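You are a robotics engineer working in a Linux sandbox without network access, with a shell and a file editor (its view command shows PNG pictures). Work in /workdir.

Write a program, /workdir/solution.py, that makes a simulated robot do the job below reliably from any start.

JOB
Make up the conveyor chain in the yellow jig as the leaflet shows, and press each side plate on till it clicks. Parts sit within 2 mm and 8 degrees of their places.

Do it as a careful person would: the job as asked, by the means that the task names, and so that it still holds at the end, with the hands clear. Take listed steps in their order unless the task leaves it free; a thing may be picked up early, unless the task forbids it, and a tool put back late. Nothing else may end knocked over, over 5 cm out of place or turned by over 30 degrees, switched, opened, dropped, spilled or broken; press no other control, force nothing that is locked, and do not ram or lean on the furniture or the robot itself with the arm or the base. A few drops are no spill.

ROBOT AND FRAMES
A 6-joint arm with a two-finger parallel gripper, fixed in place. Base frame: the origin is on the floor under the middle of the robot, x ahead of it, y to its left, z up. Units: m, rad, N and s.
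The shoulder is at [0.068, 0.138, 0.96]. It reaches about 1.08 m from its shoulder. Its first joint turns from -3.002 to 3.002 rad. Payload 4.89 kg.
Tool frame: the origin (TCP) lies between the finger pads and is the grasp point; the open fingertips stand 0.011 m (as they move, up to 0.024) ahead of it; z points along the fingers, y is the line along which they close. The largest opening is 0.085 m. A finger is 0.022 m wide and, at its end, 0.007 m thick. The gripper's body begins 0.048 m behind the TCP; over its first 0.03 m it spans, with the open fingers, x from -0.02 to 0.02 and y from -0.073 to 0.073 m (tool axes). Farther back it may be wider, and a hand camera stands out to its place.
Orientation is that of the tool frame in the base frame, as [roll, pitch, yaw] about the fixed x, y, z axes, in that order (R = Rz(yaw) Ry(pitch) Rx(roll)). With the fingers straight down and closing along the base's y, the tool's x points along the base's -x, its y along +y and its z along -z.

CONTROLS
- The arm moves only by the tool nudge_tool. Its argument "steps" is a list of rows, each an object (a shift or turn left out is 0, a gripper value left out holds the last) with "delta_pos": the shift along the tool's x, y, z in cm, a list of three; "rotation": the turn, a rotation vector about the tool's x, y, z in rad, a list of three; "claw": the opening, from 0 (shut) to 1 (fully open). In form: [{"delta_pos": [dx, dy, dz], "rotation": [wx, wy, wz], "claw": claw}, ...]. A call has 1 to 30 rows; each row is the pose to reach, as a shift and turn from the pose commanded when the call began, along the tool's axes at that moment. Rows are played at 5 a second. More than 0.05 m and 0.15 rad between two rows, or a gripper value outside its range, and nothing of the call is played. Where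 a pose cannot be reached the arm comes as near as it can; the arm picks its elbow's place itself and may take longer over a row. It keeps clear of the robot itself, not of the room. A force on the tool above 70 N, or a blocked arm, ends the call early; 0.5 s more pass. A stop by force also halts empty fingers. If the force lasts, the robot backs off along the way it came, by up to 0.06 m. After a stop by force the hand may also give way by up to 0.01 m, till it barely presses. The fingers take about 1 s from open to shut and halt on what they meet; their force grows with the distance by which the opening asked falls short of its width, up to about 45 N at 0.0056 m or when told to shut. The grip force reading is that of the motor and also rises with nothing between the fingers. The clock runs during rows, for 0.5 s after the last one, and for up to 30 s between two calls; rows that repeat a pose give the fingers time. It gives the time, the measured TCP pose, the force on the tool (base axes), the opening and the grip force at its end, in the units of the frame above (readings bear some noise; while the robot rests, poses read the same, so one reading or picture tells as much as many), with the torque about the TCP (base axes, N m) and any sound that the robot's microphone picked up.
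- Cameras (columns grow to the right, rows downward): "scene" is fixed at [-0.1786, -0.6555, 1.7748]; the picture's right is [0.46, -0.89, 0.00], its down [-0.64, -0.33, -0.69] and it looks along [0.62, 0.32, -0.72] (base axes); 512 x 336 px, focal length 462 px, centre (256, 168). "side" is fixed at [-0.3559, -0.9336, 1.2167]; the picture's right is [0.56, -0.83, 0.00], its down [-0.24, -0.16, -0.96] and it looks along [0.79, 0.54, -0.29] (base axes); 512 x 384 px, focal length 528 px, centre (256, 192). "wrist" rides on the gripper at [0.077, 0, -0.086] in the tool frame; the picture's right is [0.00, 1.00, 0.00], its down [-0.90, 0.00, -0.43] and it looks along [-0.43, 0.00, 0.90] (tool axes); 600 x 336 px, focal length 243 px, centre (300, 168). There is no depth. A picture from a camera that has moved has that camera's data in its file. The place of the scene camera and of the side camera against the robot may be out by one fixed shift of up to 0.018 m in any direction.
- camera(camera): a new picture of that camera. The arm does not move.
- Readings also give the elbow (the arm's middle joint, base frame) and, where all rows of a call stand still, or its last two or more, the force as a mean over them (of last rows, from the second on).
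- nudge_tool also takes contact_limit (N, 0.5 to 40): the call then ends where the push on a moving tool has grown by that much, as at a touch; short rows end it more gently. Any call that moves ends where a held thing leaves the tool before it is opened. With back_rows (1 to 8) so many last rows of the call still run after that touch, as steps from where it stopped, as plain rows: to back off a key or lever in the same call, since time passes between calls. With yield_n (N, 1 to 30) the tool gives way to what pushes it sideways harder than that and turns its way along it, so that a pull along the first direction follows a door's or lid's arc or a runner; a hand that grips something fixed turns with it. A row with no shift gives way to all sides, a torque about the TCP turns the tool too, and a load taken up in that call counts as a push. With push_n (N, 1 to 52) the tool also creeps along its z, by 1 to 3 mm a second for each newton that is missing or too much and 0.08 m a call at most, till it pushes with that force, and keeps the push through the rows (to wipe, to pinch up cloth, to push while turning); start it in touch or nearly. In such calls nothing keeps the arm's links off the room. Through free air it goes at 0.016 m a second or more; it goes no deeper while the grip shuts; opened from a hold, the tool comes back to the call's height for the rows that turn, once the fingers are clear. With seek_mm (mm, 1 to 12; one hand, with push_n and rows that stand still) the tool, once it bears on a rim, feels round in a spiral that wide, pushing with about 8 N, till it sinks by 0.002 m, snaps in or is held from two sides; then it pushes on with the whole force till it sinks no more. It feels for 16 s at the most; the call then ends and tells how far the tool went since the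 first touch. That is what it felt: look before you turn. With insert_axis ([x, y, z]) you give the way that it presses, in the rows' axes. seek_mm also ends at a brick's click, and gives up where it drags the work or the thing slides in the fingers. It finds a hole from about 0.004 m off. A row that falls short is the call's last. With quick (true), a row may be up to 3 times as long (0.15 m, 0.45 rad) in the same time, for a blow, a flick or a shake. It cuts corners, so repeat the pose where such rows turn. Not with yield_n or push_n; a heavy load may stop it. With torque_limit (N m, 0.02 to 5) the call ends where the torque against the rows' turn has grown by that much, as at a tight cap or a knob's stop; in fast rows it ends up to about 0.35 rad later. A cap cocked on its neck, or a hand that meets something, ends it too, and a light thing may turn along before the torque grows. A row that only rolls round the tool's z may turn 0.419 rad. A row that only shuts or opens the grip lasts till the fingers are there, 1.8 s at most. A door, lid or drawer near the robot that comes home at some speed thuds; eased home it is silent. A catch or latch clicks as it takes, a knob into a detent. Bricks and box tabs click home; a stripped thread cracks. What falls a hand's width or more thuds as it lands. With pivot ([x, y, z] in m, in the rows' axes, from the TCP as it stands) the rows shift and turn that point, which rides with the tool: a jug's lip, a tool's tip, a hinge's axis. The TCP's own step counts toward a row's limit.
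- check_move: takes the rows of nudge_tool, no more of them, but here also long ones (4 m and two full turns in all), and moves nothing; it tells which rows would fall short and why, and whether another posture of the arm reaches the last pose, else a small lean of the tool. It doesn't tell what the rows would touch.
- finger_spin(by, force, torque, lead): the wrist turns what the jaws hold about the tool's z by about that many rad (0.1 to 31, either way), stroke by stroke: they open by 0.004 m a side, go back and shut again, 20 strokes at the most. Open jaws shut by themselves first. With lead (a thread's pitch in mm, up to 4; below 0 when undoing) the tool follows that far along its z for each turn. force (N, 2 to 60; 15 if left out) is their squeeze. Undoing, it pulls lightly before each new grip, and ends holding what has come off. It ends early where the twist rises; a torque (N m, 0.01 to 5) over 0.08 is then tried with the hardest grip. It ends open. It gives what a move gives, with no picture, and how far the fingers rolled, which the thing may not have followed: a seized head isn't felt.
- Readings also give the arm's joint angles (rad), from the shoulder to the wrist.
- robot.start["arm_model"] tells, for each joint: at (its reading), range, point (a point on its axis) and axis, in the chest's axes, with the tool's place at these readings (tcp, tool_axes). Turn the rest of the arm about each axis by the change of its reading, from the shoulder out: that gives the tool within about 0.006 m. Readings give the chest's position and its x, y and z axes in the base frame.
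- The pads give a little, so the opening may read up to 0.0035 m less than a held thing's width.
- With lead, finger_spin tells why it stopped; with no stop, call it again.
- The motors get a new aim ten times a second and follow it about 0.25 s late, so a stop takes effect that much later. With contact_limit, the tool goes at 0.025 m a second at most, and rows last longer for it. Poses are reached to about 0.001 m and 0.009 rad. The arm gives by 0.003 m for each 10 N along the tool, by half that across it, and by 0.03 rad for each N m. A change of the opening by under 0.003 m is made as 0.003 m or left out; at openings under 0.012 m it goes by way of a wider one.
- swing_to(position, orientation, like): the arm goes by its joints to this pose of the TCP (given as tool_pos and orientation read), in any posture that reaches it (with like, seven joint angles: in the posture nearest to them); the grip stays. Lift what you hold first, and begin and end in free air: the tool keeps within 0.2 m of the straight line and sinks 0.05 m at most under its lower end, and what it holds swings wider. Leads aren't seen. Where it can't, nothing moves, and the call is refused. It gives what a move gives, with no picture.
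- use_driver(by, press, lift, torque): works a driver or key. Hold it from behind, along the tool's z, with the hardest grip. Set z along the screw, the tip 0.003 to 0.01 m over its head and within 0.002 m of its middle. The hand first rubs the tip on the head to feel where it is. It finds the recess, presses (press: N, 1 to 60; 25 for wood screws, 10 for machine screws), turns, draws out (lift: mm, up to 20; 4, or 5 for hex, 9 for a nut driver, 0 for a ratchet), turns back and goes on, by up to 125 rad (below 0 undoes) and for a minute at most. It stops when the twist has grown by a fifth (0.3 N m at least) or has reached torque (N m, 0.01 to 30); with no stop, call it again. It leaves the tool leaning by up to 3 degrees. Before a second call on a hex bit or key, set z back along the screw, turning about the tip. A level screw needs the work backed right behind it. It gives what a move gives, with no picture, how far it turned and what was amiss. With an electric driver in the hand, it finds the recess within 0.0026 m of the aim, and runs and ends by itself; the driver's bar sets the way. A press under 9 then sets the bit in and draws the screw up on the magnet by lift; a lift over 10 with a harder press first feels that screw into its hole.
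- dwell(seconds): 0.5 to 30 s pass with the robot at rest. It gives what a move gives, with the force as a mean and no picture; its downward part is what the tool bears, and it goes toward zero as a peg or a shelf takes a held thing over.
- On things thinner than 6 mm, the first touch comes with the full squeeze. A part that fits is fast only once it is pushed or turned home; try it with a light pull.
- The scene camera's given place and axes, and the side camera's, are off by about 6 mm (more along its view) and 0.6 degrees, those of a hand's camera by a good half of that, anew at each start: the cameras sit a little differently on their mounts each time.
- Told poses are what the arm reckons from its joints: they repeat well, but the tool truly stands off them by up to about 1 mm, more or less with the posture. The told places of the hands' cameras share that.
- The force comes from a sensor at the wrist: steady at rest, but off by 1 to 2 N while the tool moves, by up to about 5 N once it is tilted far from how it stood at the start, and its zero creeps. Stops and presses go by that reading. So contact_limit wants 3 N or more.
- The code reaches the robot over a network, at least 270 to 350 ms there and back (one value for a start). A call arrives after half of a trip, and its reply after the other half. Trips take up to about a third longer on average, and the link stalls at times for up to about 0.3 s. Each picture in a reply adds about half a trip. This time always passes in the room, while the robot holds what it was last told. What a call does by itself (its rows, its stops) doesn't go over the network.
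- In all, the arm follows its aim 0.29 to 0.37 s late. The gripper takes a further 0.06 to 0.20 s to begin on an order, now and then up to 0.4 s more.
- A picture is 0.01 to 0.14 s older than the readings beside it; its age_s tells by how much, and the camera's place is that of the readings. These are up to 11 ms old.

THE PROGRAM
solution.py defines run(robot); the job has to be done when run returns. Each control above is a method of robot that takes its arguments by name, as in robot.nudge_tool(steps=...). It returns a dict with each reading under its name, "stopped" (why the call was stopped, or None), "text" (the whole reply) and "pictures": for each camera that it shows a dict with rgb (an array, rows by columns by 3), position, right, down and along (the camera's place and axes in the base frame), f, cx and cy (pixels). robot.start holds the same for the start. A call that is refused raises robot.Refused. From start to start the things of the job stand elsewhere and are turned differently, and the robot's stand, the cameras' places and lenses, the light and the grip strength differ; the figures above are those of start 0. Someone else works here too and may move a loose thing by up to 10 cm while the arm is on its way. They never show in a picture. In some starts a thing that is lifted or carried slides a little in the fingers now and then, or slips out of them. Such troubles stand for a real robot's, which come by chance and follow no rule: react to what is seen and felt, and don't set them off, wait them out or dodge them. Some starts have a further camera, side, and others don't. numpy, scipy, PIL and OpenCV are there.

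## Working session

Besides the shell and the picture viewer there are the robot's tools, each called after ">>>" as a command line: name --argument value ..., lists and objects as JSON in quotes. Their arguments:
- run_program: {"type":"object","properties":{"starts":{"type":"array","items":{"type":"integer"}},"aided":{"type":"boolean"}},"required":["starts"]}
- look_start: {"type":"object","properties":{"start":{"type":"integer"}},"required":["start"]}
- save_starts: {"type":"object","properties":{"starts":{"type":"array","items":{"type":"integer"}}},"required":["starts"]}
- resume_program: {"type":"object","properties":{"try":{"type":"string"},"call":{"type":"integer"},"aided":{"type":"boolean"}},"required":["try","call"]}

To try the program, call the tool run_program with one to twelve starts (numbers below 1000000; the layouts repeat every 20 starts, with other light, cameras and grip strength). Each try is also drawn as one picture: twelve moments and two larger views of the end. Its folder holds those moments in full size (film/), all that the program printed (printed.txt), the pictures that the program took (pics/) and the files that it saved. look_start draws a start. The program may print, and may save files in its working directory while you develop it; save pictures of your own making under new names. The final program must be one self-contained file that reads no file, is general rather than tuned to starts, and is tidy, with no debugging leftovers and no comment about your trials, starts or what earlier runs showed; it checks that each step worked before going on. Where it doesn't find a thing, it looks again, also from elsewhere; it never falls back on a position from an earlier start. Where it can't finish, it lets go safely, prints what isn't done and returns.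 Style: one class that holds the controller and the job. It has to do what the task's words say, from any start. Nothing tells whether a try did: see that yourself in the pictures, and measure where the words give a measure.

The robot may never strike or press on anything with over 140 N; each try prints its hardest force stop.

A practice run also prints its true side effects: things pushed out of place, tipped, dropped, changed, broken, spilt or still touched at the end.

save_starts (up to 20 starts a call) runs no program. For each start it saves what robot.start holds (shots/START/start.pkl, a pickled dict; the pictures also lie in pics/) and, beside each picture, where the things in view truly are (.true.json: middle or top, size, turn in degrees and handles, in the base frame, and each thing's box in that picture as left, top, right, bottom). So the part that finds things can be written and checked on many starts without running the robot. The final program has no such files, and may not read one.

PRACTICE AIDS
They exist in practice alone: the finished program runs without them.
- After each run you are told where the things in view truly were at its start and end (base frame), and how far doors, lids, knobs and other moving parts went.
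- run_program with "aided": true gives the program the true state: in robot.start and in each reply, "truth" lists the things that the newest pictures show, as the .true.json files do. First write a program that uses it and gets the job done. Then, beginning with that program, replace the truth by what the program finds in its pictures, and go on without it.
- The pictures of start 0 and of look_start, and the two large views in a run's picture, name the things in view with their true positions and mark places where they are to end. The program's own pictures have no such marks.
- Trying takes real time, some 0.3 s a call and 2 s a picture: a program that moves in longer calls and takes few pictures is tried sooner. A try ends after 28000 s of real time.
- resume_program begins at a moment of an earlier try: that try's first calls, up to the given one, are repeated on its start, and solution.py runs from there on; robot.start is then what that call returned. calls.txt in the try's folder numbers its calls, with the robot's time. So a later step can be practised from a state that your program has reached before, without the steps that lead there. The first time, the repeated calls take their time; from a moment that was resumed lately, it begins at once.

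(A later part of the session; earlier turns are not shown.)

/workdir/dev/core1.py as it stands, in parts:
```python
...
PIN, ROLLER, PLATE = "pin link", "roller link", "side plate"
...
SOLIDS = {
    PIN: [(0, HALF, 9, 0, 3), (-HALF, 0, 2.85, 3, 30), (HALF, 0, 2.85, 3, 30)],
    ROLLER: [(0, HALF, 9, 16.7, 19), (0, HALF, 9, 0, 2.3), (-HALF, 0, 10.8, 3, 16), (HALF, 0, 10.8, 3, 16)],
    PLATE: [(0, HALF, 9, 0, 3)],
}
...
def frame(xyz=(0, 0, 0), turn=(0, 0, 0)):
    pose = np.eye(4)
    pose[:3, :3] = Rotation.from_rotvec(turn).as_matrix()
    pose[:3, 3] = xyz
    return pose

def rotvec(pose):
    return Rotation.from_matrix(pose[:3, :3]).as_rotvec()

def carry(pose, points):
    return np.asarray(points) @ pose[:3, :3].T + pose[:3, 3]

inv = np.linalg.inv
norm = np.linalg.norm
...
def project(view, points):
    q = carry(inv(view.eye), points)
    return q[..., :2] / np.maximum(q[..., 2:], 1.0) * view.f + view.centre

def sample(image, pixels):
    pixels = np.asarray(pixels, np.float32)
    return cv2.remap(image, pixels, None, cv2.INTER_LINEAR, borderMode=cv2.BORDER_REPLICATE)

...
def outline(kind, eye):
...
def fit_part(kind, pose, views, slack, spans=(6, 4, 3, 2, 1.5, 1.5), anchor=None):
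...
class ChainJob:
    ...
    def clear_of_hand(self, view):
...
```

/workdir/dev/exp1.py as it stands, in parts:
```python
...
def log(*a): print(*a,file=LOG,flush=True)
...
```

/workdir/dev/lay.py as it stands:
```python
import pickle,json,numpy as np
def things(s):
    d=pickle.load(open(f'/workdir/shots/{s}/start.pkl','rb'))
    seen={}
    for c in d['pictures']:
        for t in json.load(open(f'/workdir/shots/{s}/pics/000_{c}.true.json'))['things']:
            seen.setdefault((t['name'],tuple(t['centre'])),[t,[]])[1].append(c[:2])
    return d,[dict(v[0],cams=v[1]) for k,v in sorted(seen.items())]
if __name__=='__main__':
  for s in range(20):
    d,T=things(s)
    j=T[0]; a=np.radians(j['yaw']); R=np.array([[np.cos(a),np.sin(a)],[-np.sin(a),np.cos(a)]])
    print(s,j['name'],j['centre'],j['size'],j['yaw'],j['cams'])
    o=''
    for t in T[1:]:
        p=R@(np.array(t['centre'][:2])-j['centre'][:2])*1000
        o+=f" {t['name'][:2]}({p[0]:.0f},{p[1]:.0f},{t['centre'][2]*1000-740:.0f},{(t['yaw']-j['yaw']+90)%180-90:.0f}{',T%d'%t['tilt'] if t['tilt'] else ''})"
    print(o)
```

View /workdir/dev/a.png

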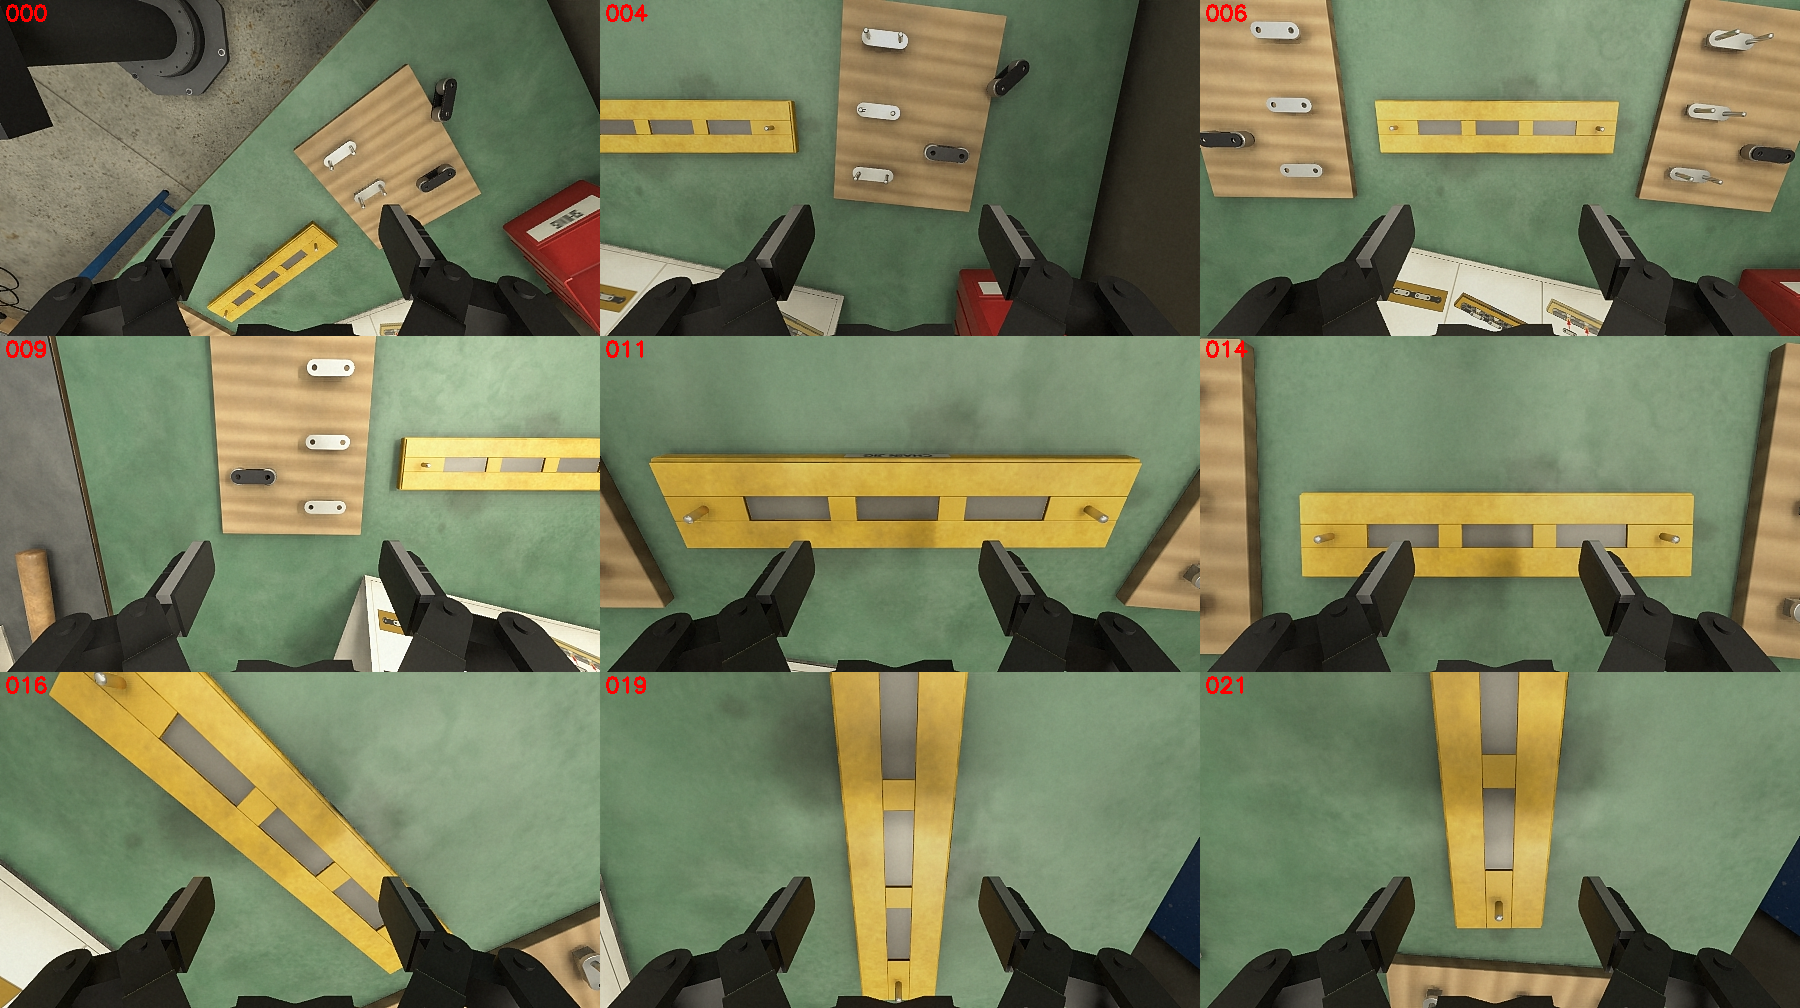

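```bash
cd /workdir && cat > dev/j1.py <<'E'
import sys,pickle; sys.path.insert(0,'dev')
from core1 import *
from lay import things
np.set_printoptions(precision=2,suppress=True,linewidth=220)
def view_of(shot):
    axes = np.array([shot["right"], shot["down"], shot["along"]]).T
    told = frame(np.multiply(shot["position"], 1000), Rotation.from_matrix(axes).as_rotvec())
    rgb=shot['rgb'].astype(np.float32)
    return SimpleNamespace(eye=told,f=shot['f'],centre=np.array([shot["cx"], shot["cy"]]) - 0.5,rgb=rgb)
def chroma(rgb,s=1):
    l=np.log(cv2.GaussianBlur(rgb,(0,0),s)+8); return l[...,::2]-l[...,1:2]
def rays(view,px):
    r=np.c_[(px-view.centre)/view.f,np.ones(len(px))]@view.eye[:3,:3].T
    return r/np.maximum(-r[:,2:],1e-3)
def spot_jig(view):
    c=chroma(view.rgb,.6); m=((c[...,1]<-0.55)&(c[...,0]>-0.05)&(c[...,0]<0.45)&(view.rgb[...,0]>110)).astype(np.uint8)
    view.m=m
    out=[]
    for cnt in cv2.findContours(cv2.morphologyEx(m,cv2.MORPH_CLOSE,np.ones((3,3))),cv2.RETR_EXTERNAL,cv2.CHAIN_APPROX_NONE)[0]:
        if cv2.contourArea(cnt)<150: continue
        p=(rays(view,cnt[:,0])[:,:2]*1000).astype(np.float32)
        mid,(a,b),ang=cv2.minAreaRect(p)
        if a<b: a,b,ang=b,a,ang+90
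        out.append((a/b,cv2.contourArea(p)/a/b,view.eye[:3,3]+np.r_[mid,-1000]*320/a,ang,cv2.contourArea(cnt)))
    return out
if __name__=='__main__':
  ims=[]
  for s in range(20):
    d,T=things(s); j=T[0]
    for c,p in d['pictures'].items():
        v=view_of(p)
        print(s,c,' | '.join(f"{a:.1f} {f:.2f} {(x-np.array(j['centre'])*1000).round()} {(g-j['yaw']+90)%180-90:.0f} A{A:.0f}" for a,f,x,g,A in spot_jig(v) if a>2.5 or norm(x-np.array(j['centre'])*1000)<300)) if c!='side' else 0
        if c=='scene':
            im=p['rgb'][...,::-1].copy(); im[v.m>0]=(255,0,255); ims.append(cv2.resize(im,None,fx=.75,fy=.75,interpolation=cv2.INTER_AREA))
  cv2.imwrite('dev/a.png',np.vstack([np.hstack(ims[i:i+5]) for i in range(0,20,5)]))
E
python dev/j1.py
```

```text
0 scene 5.2 0.89 [ 1679.   -96. -1548.] 10 A217 | 4.3 0.91 [-20.   3.  -7.] 1 A1714
0 wrist 2.8 0.81 [ 71. -98. -90.] 1 A5435
1 scene 4.8 0.15 [  6.  -3. -13.] 0 A258
1 wrist 3.2 0.90 [ 630.  728. -506.] 1 A1270 | 3.0 0.75 [  33.   84. -174.] 0 A6241
2 scene 4.1 0.90 [-3. -7. -8.] -1 A3410 | 4.2 0.82 [ 1742.   473. -1133.] 8 A270 | 3.6 0.70 [ 1584.  1196. -1102.] -15 A266
2 wrist 2.8 0.88 [  63.  112. -170.] -1 A8387
3 scene 4.1 0.91 [-9. -8.  2.] 1 A3300 | 3.8 0.81 [ 1747.  1086. -1179.] -16 A306 | 4.4 0.80 [ 1851.   360. -1195.] 6 A240
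3 wrist 
4 scene 3.4 0.84 [ 413. 1213. -756.] 9 A550 | 4.4 0.90 [ 27. -21.  16.] -1 A2714 | 6.5 0.75 [  24. 1217. -259.] -10 A206
4 wrist 4.3 0.92 [-18.  -3.  11.] -0 A3746
5 scene 4.3 0.93 [-1. 15. 10.] -0 A3482 | 4.5 0.81 [ 1463.   963. -1074.] -26 A374 | 4.5 0.82 [ 1645.   240. -1251.] -8 A294
5 wrist 3.0 0.47 [ 821.  720. -767.] -8 A406 | 6.4 0.40 [ 432.  736. -459.] -23 A372 | 4.0 0.80 [  9.   8. -40.] -0 A7778
6 scene 3.8 0.85 [1331. -626. -993.] 4 A408 | 4.3 0.92 [-15.   3.   7.] -0 A2664 | 6.4 0.67 [1519. -192. -501.] -13 A155
6 wrist 
7 scene 11.2 0.70 [  607.  -159. -1274.] -16 A199 | 4.5 0.93 [  8. -10.   9.] 0 A2530
7 wrist 3.2 0.43 [ 670.  952. -688.] -9 A458
8 scene 4.4 0.93 [-23.   2.  -4.] 0 A2946 | 5.3 0.74 [ 1326.   770. -1253.] -18 A239
8 wrist 3.2 0.91 [ 582.  561. -409.] -1 A1778 | 2.6 0.76 [  36.   64. -234.] -0 A7420
9 scene 4.1 0.91 [  3. -10.  18.] -1 A3022 | 3.1 0.82 [ 574. 1498. -792.] 11 A452 | 6.9 0.74 [ 102. 1440. -286.] -11 A162
9 wrist 3.0 0.74 [ 925.  585. -408.] -13 A648 | 4.6 0.79 [-2. -0. -1.] -0 A4742
10 scene 4.3 0.84 [  618.  1340. -1125.] -7 A298 | 4.1 0.91 [ 22. -13.   1.] -1 A2386
10 wrist 2.9 0.84 [ 155.   12. -104.] 0 A2212
11 scene 4.0 0.81 [-8.  1.  0.] -0 A752
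11 wrist 4.5 0.44 [1075. 1308. -642.] -41 A206 | 4.0 0.82 [ 1.  2. -8.] -1 A8647
12 scene 4.3 0.94 [-20.  -5. -11.] 1 A2832
12 wrist 2.9 0.84 [ 924.  264. -382.] -7 A919 | 4.4 0.95 [-2. -0.  3.] 0 A9012
13 scene 4.2 0.92 [-39.  -8.   9.] 0 A3392 | 3.6 0.81 [ 1601.   941. -1056.] -25 A372 | 3.8 0.83 [ 1638.   203. -1102.] -4 A322
13 wrist 
14 scene 4.8 0.85 [  354.  1077. -1139.] 11 A354 | 4.4 0.91 [-2. -3. -3.] 0 A2126
14 wrist 4.3 0.93 [-6.  1.  6.] -0 A4728
15 scene 4.5 0.93 [-7. -5.  6.] -1 A2246
15 wrist 4.4 0.93 [ 2.  2. -6.] -0 A6943
16 scene 4.1 0.91 [ 3. -1. 14.] -0 A2658
16 wrist 4.4 0.93 [-9.  3.  2.] -1 A3738
17 scene 4.0 0.89 [ -9.  -3. -12.] 0 A3013 | 3.7 0.80 [ 709. 1303. -874.] -14 A400 | 7.5 0.81 [ 403. 1501. -401.] -31 A162
17 wrist 4.2 0.90 [-4. -4. -3.] -0 A3944
18 scene 4.2 0.89 [ -5. -10.  -3.] 1 A1741
18 wrist 4.0 0.31 [ 951.  207. -552.] -9 A188 | 4.4 0.96 [  2.   5. -12.] 0 A6312
19 scene 4.1 0.90 [-20. -28.  17.] 0 A2537 | 4.1 0.79 [ 545. 1325. -802.] -12 A298
19 wrist 3.5 0.34 [1144.  -41. -520.] -9 A170 | 4.2 0.73 [ 19.   0. -34.] 1 A3046
```

View /workdir/dev/a.png

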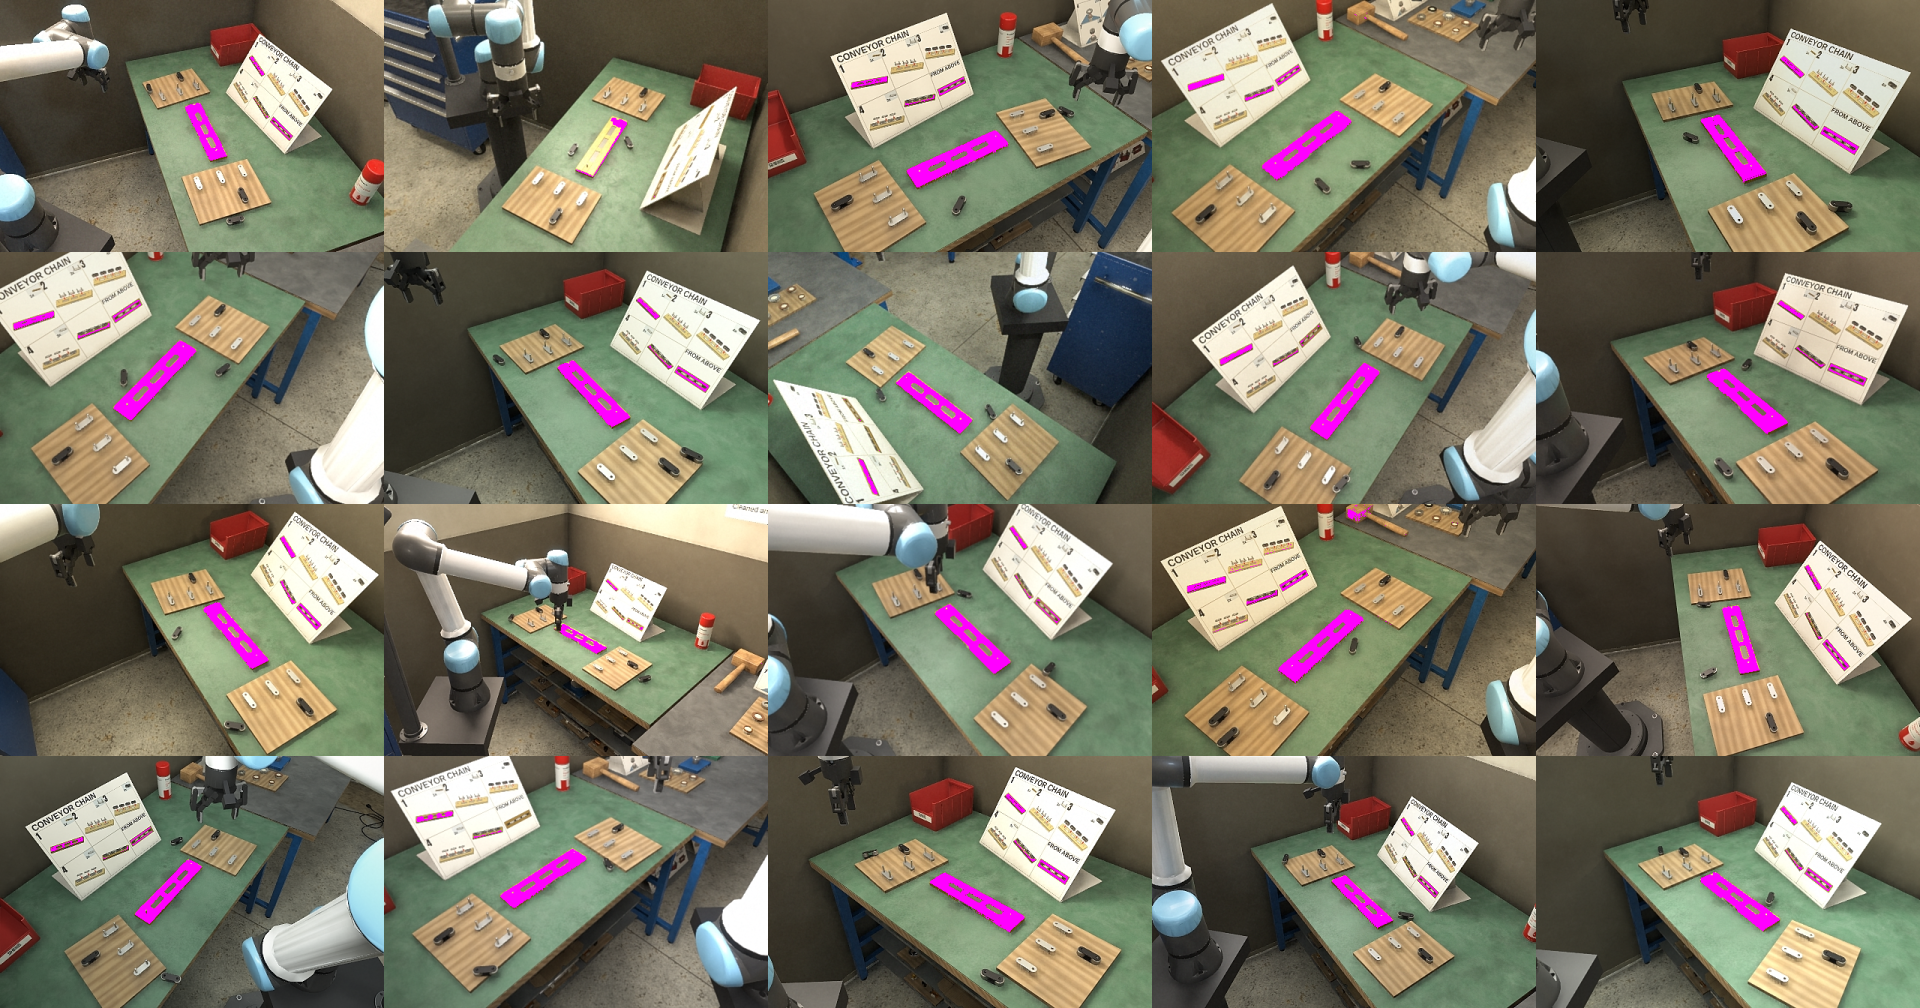

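```bash
cd /workdir && cat > dev/c1.py <<'E'
import sys,pickle; sys.path.insert(0,'dev')
from j1 import *
ims=[]
for s in (4,14,16,17):
    L=pickle.load(open(f'runs/005_start{s}/log.pkl','rb')); d,T=things(s); j=T[0]
    J=frame(np.r_[np.array(j['centre'][:2])*1000,758],(0,0,np.radians(j['yaw'])))
    V=[view_of(l['reply']['pictures']['wrist']) for l in L[:4]]
    v=V[3]; c=chroma(v.rgb)
    f=lambda P:np.median(sample(c,project(v,carry(J,P))[None])[0],0)
    bench=f([(x,-60,-18) for x in range(-140,140,10)]); grey=f([(x+k*76.2,0,-3) for x in range(-15,15,5) for k in(-1,0,1)])
    print(s,bench,grey,bench-grey)
    for v in V[:3]:
        c=chroma(v.rgb,1.2)-grey
        g=-(c@[.38,.92]); 
        im=cv2.applyColorMap(np.clip(g*600+60,0,255).astype(np.uint8),cv2.COLORMAP_JET); ims.append(im)
cv2.imwrite('dev/a.png',np.vstack([np.hstack(ims[i:i+3]) for i in range(0,12,3)]))
E
python dev/c1.py
```

```text
4 [-0.09 -0.25] [ 0.11 -0.19] [-0.19 -0.06]
14 [-0.13 -0.18] [ 0.06 -0.12] [-0.19 -0.06]
16 [-0.1  -0.17] [ 0.09 -0.11] [-0.19 -0.06]
17 [-0.14 -0.21] [ 0.05 -0.15] [-0.19 -0.06]
```

View /workdir/dev/a.png

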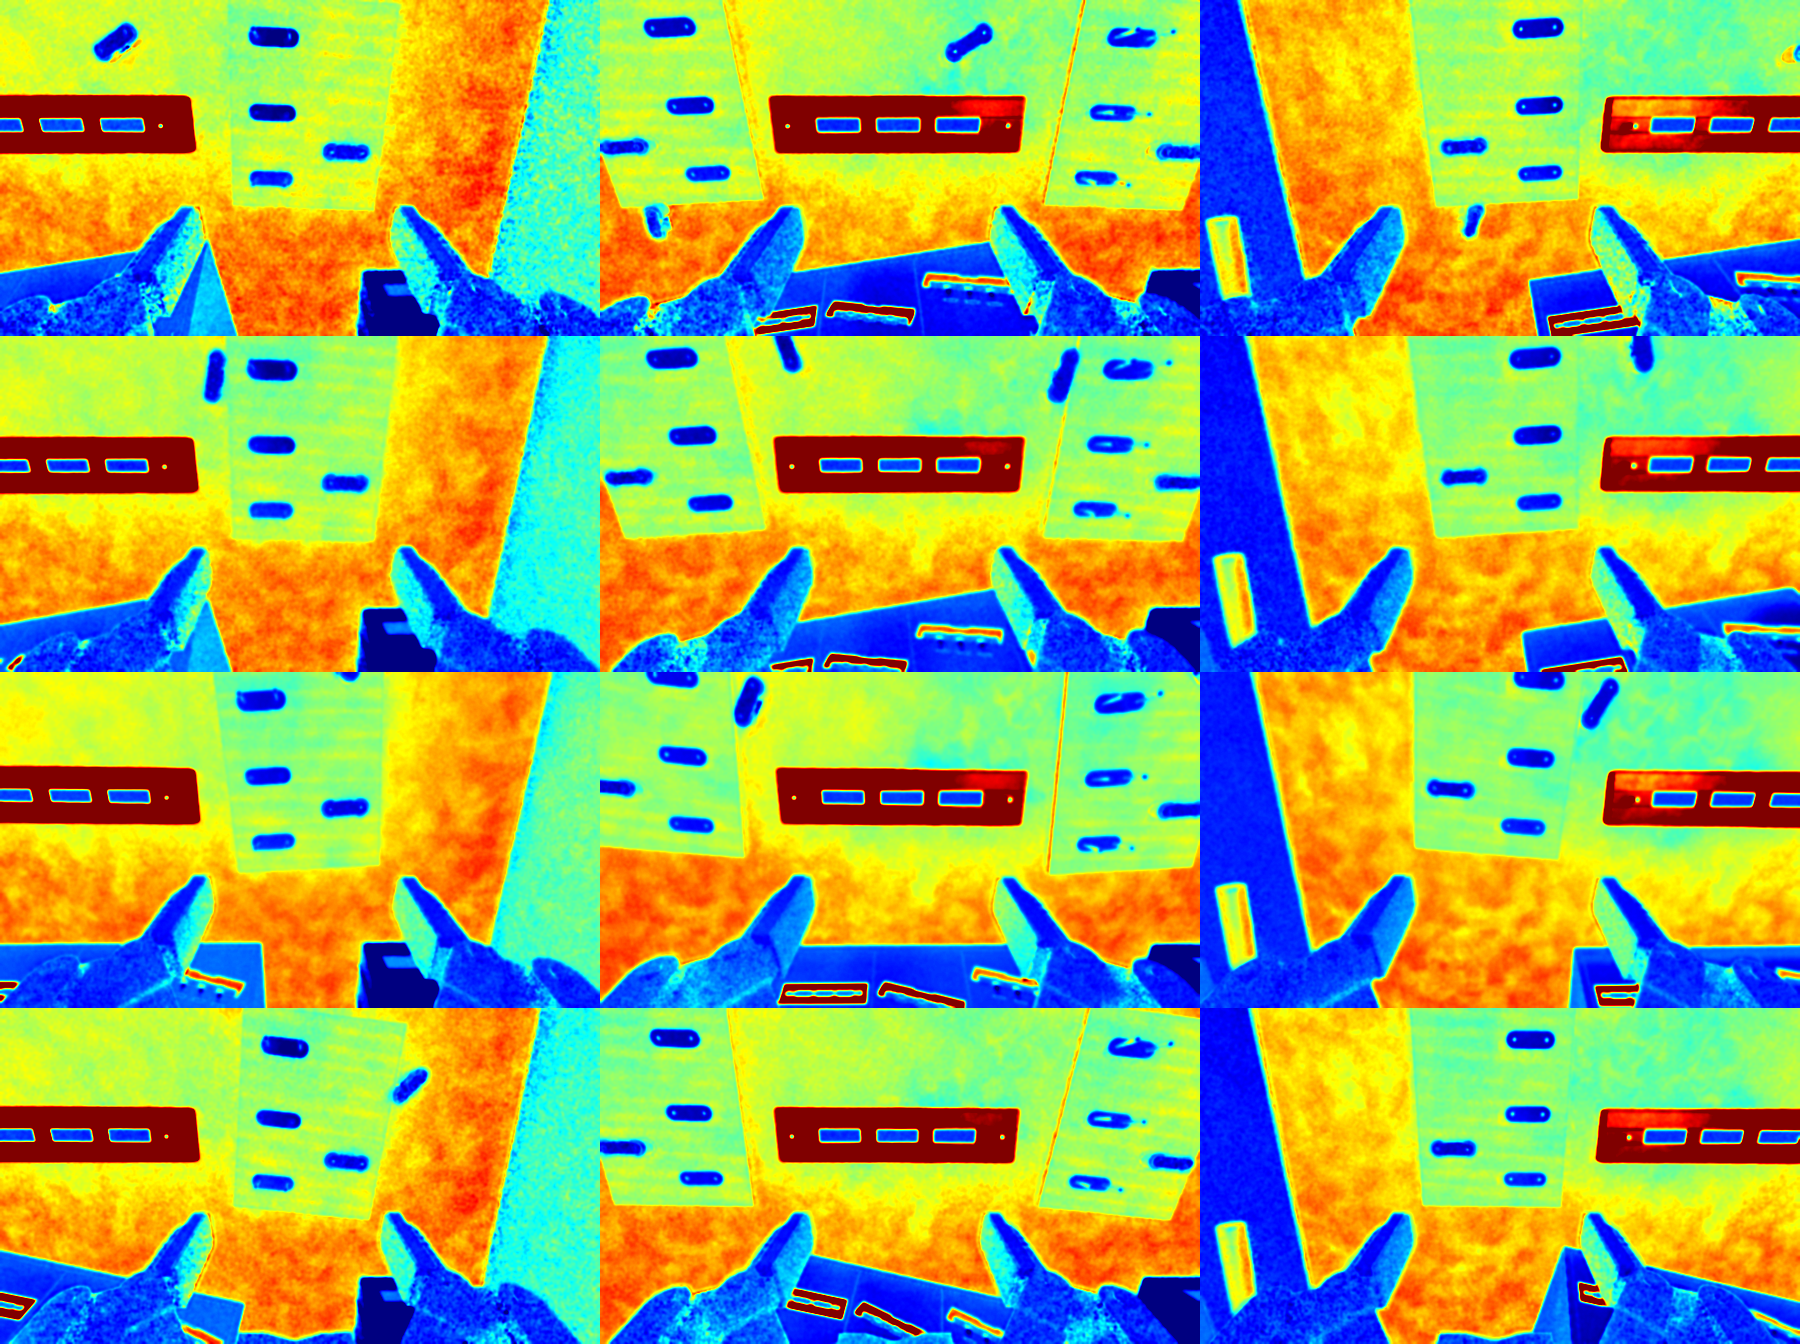

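```bash
cd /workdir && cat > dev/s1.py <<'E'
import sys,pickle,glob,time; sys.path.insert(0,'dev')
from core1 import *
np.set_printoptions(precision=2,suppress=True,linewidth=220)
cv2.setNumThreads(1)
def tint(rgb):
    return np.log(cv2.GaussianBlur(rgb,(0,0),1.0)+8)@np.float32([-.38,1.3,-.92])
RESTS=[(0,0),(.45,0),(-.45,0),(0,.3),(0,-.3),(1.7,0),(-1.7,0)]
def face(kind):
    return np.array([(x,y,SOLIDS[kind][0][4]) for x in (-12,-6,0,6,12) for y in(-6,0,6)],float)
def onto(view,points,z):
    eye=view.eye[:3,3]
    return eye[:2]+(points-eye)[...,:2]*((z-eye[2])/(points-eye)[...,2:])
STEP=1.5
def guesses(views,spot):
    u=np.arange(-60,61)*STEP
    grid=spot+np.stack(np.meshgrid(u,u,0),-1)[:,:,0]
    places=spot+np.stack(np.meshgrid(u[38:-38],u[38:-38],np.arange(-27,34,3)),-1).reshape(45,-1,3)
    fields=[]
    for v in views:
        px=project(v,grid); tone=cv2.GaussianBlur(sample(v.tone,px),(0,0),.6)
        g=(np.gradient(tone,axis=1)+1j*np.gradient(tone,axis=0)); g=(g*g).sum(2); g=g/(abs(g)+150)
        clear=sample(v.clear,px)
        fields.append(np.float32(np.dstack([g.real,g.imag,sample(v.steel,px)-1])*clear[...,None]))
    at=[np.float32((onto(v,places,spot[2])-spot[:2])/STEP+30) for v in views]
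    out=[]
    for kind in SOLIDS:
        for roll,pitch in RESTS[:5 if kind==PLATE else 7]:
            best=(-9e9,)
            for yaw in np.arange(0,np.pi,np.pi/24):
                pose=frame(spot,(0,0,yaw))@frame(turn=(roll,pitch,0))@frame((0,0,-SOLIDS[kind][0][4]))
                score=0
                for v,F,a in zip(views,fields,at):
                    p,t=outline(kind,(inv(pose)@v.eye)[:3,3])
                    q=onto(v,carry(pose,p),spot[2]); d=(onto(v,carry(pose,p+t),spot[2])-q)@(1,1j); d=-d*d/(abs(d)+1e-6)
                    T=np.zeros((61,61,3),np.float32)
                    i=np.clip(((q-spot[:2])/STEP+30).round().astype(int),0,60); T[i[:,1],i[:,0],:2]=np.c_[d.real,d.imag]
                    n=np.hypot(T[...,0],T[...,1]).sum()
                    i=np.clip(((onto(v,carry(pose,face(kind)),spot[2])-spot[:2])/STEP+30).round().astype(int),0,60); T[i[:,1],i[:,0],2]=1
                    score=score+sample(cv2.matchTemplate(F,T,cv2.TM_CCORR),a)-.2*n
                k=score.argmax()
                if score.flat[k]>best[0]: best=(score.flat[k],kind,frame(places.reshape(-1,3)[k]-spot)@pose,roll,pitch)
            out.append(best)
    return sorted(out,key=lambda b:-b[0])
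def mk(d,grey):
    rgb=d['rgb'].astype(np.float32); v=SimpleNamespace(eye=d['eye'],tool=d['tool'],f=243.3,centre=np.array([299.5,167.5]),rgb=rgb,tone=np.sqrt(128*rgb),opening=d['opening'])
    v.clear=ChainJob.clear_of_hand(None,v); v.tint=tint(rgb); v.steel=np.float32(v.tint<grey+.04); return v
tp=lambda t:frame(np.r_[t['centre'][:2],t['foot_top_z'][0]]*1000,(0,0,np.radians(t['yaw'])))
def six(T): return np.r_[T[:3,3],np.degrees(rotvec(T))]
def err(P,Q): return min((six(inv(P)@Q@frame(turn=(0,0,a))) for a in(0,np.pi)),key=norm)
if __name__=='__main__':
  rng=np.random.default_rng(0)
  for f in sorted(glob.glob('runs/008_*/data.pkl'))[int(sys.argv[1]):int(sys.argv[2])]:
    D=pickle.load(open(f,'rb')); J=D[0]['jig']
    d=[d for d in D if d['tag'] in('hover','lost')][0]; v=mk(d,0); grey=np.median(sample(v.tint,project(v,carry(J,[(x,0,-3) for x in range(-20,0,2)]))[None])); print(f,grey)
    for a,b in zip(D,D[1:]):
        if a['tag']!='v1': continue
        V=[mk(a,grey),mk(b,grey)]
        t=min((t for t in b['truth'] if t['name'] in SOLIDS),key=lambda t:norm(tp(t)[:2,3]-b['tool'][:2,3])); P=tp(t)
        spot=np.r_[P[:2,3]+rng.uniform(-18,18,2),J[2,3]+8]; t0=time.time()
        G=guesses(V,spot); t1=time.time(); o=''
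        for g in G[:4]:
            Q,q=fit_part(g[1],g[2],V,[5,5,5,.2,.2,.2],(4,3,2,1.5)); n=sum(len(outline(g[1],(inv(Q)@v.eye)[:3,3])[0]) for v in V)
            e=err(P,Q); o+=f' |{g[1][:3]} {g[3]},{g[4]} {g[0]:.0f} q{q:.2f} {(q-.4)*n:.0f} e{norm(e[:3]):.1f},{norm(e[3:]):.0f}'
        print(t['name'][:3],f'{t1-t0:.1f}s',o)
E
export OMP_NUM_THREADS=1; python dev/s1.py 0 1 > dev/o1 & python dev/s1.py 1 2 > dev/o2; wait; cat dev/o1 dev/o2
```

```text
runs/008_start20/data.pkl 0.12604731
pin 2.8s  |pin 0,0 69 q0.84 132 e1.2,0 |rol -0.45,0 68 q0.47 26 e13.6,24 |rol 0,0 68 q0.60 71 e15.1,2 |sid 0,0 63 q0.79 81 e1.3,1
pin 2.5s  |rol 0,0 64 q0.57 61 e15.2,1 |sid 0,0 63 q0.78 78 e1.4,1 |sid -0.45,0 57 q0.77 77 e1.4,1 |rol -0.45,0 55 q0.50 36 e14.0,15
pin 2.5s  |rol 0,0 63 q0.57 60 e15.3,1 |sid 0,0 58 q0.75 73 e1.0,1 |pin 0,0 48 q0.54 42 e3.1,2 |sid -0.45,0 44 q0.69 60 e1.7,7
rol 2.6s  |rol 0,0 91 q0.81 143 e1.3,2 |sid 0,0 69 q0.88 100 e17.0,1 |rol -0.45,0 63 q0.72 115 e2.4,6 |rol 0,-0.3 63 q0.60 70 e3.3,7
rol 2.6s  |rol 0,0 79 q0.79 136 e1.4,1 |rol -0.45,0 72 q0.62 77 e4.9,15 |sid 0,0 64 q0.82 88 e16.9,2 |rol 0,-0.3 63 q0.53 47 e2.7,9
rol 2.6s  |rol 0,0 26 q0.74 117 e1.2,2 |sid 0,0 19 q0.77 76 e16.7,2 |sid 0.45,0 15 q0.75 74 e16.6,5 |rol 0.45,0 14 q0.42 7 e8.0,21
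rol 2.6s  |rol 0,0 101 q0.75 122 e1.2,1 |rol -0.45,0 78 q0.66 92 e4.5,11 |sid 0,0 71 q0.84 92 e16.3,7 |sid -0.45,0 63 q0.83 90 e16.2,8
sid 2.6s  |rol 0,0 125 q0.70 104 e15.0,1 |sid 0,0 114 q0.97 119 e1.5,0 |rol -0.45,0 102 q0.58 64 e15.0,7 |sid -0.45,0 99 q0.97 119 e1.5,0
sid 2.6s  |rol 0,0 118 q0.68 96 e15.1,2 |sid 0,0 109 q0.97 118 e1.5,1 |rol -0.45,0 104 q0.54 50 e15.3,13 |sid -0.45,0 100 q0.97 118 e1.5,1
sid 2.6s  |rol 0,0 123 q0.71 106 e15.2,2 |sid 0,0 114 q0.98 120 e1.6,1 |rol -0.45,0 103 q0.65 90 e15.7,6 |sid -0.45,0 101 q0.98 120 e1.7,0
runs/008_start21/data.pkl 0.07826857
pin 2.8s  |rol 0,0 70 q0.56 55 e15.8,1 |sid 0,0 64 q0.75 74 e0.2,0 |pin 0,0 61 q0.85 135 e0.1,0 |rol -0.45,0 59 q0.47 26 e14.3,23
pin 2.6s  |rol 0,0 73 q0.56 54 e15.9,1 |sid 0,0 63 q0.78 79 e0.3,0 |sid -0.45,0 49 q0.78 78 e0.3,1 |rol -0.45,0 45 q0.50 38 e14.4,16
pin 2.5s  |rol 0,0 68 q0.56 58 e14.7,2 |sid 0,0 59 q0.76 76 e1.6,1 |pin 0,0 49 q0.81 123 e1.1,0 |rol -0.45,0 48 q0.45 18 e12.8,23
rol 2.6s  |rol 0,0 51 q0.78 132 e0.5,1 |sid 0,0 50 q0.85 93 e16.3,2 |rol 0,0.3 38 q0.55 52 e2.6,10 |sid 0.45,0 35 q0.84 92 e16.0,6
rol 2.7s  |rol 0,0 77 q0.77 127 e1.3,1 |rol -0.45,0 59 q0.73 118 e1.9,6 |rol 0,-0.3 58 q0.63 81 e2.1,5 |sid 0,0 56 q0.87 98 e16.2,4
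rol 2.6s  |rol 0,0 52 q0.79 135 e0.5,1 |sid 0,0 44 q0.81 85 e15.9,3 |rol 0,0.3 32 q0.64 83 e1.7,5 |rol 0,-0.3 32 q0.61 74 e1.5,5
rol 2.6s  |rol 0,0 90 q0.72 110 e0.9,2 |rol 0,0.3 82 q0.60 71 e2.6,9 |rol -0.45,0 74 q0.62 79 e3.4,11 |sid 0,0 72 q0.78 79 e15.5,3
sid 2.6s  |rol 0,0 116 q0.68 100 e15.7,2 |sid 0,0 105 q0.96 117 e0.5,1 |rol -0.45,0 97 q0.55 54 e15.6,12 |sid -0.45,0 88 q0.96 117 e0.5,1
sid 2.6s  |rol 0,0 112 q0.66 92 e15.8,1 |sid 0,0 105 q0.95 114 e1.1,1 |rol -0.45,0 93 q0.58 65 e15.4,11 |sid -0.45,0 89 q0.95 114 e1.1,0
sid 2.6s  |rol 0,0 110 q0.68 98 e15.8,0 |sid 0,0 106 q0.95 113 e0.8,1 |rol -0.45,0 88 q0.59 68 e15.9,11 |sid -0.45,0 87 q0.94 113 e0.8,1
```

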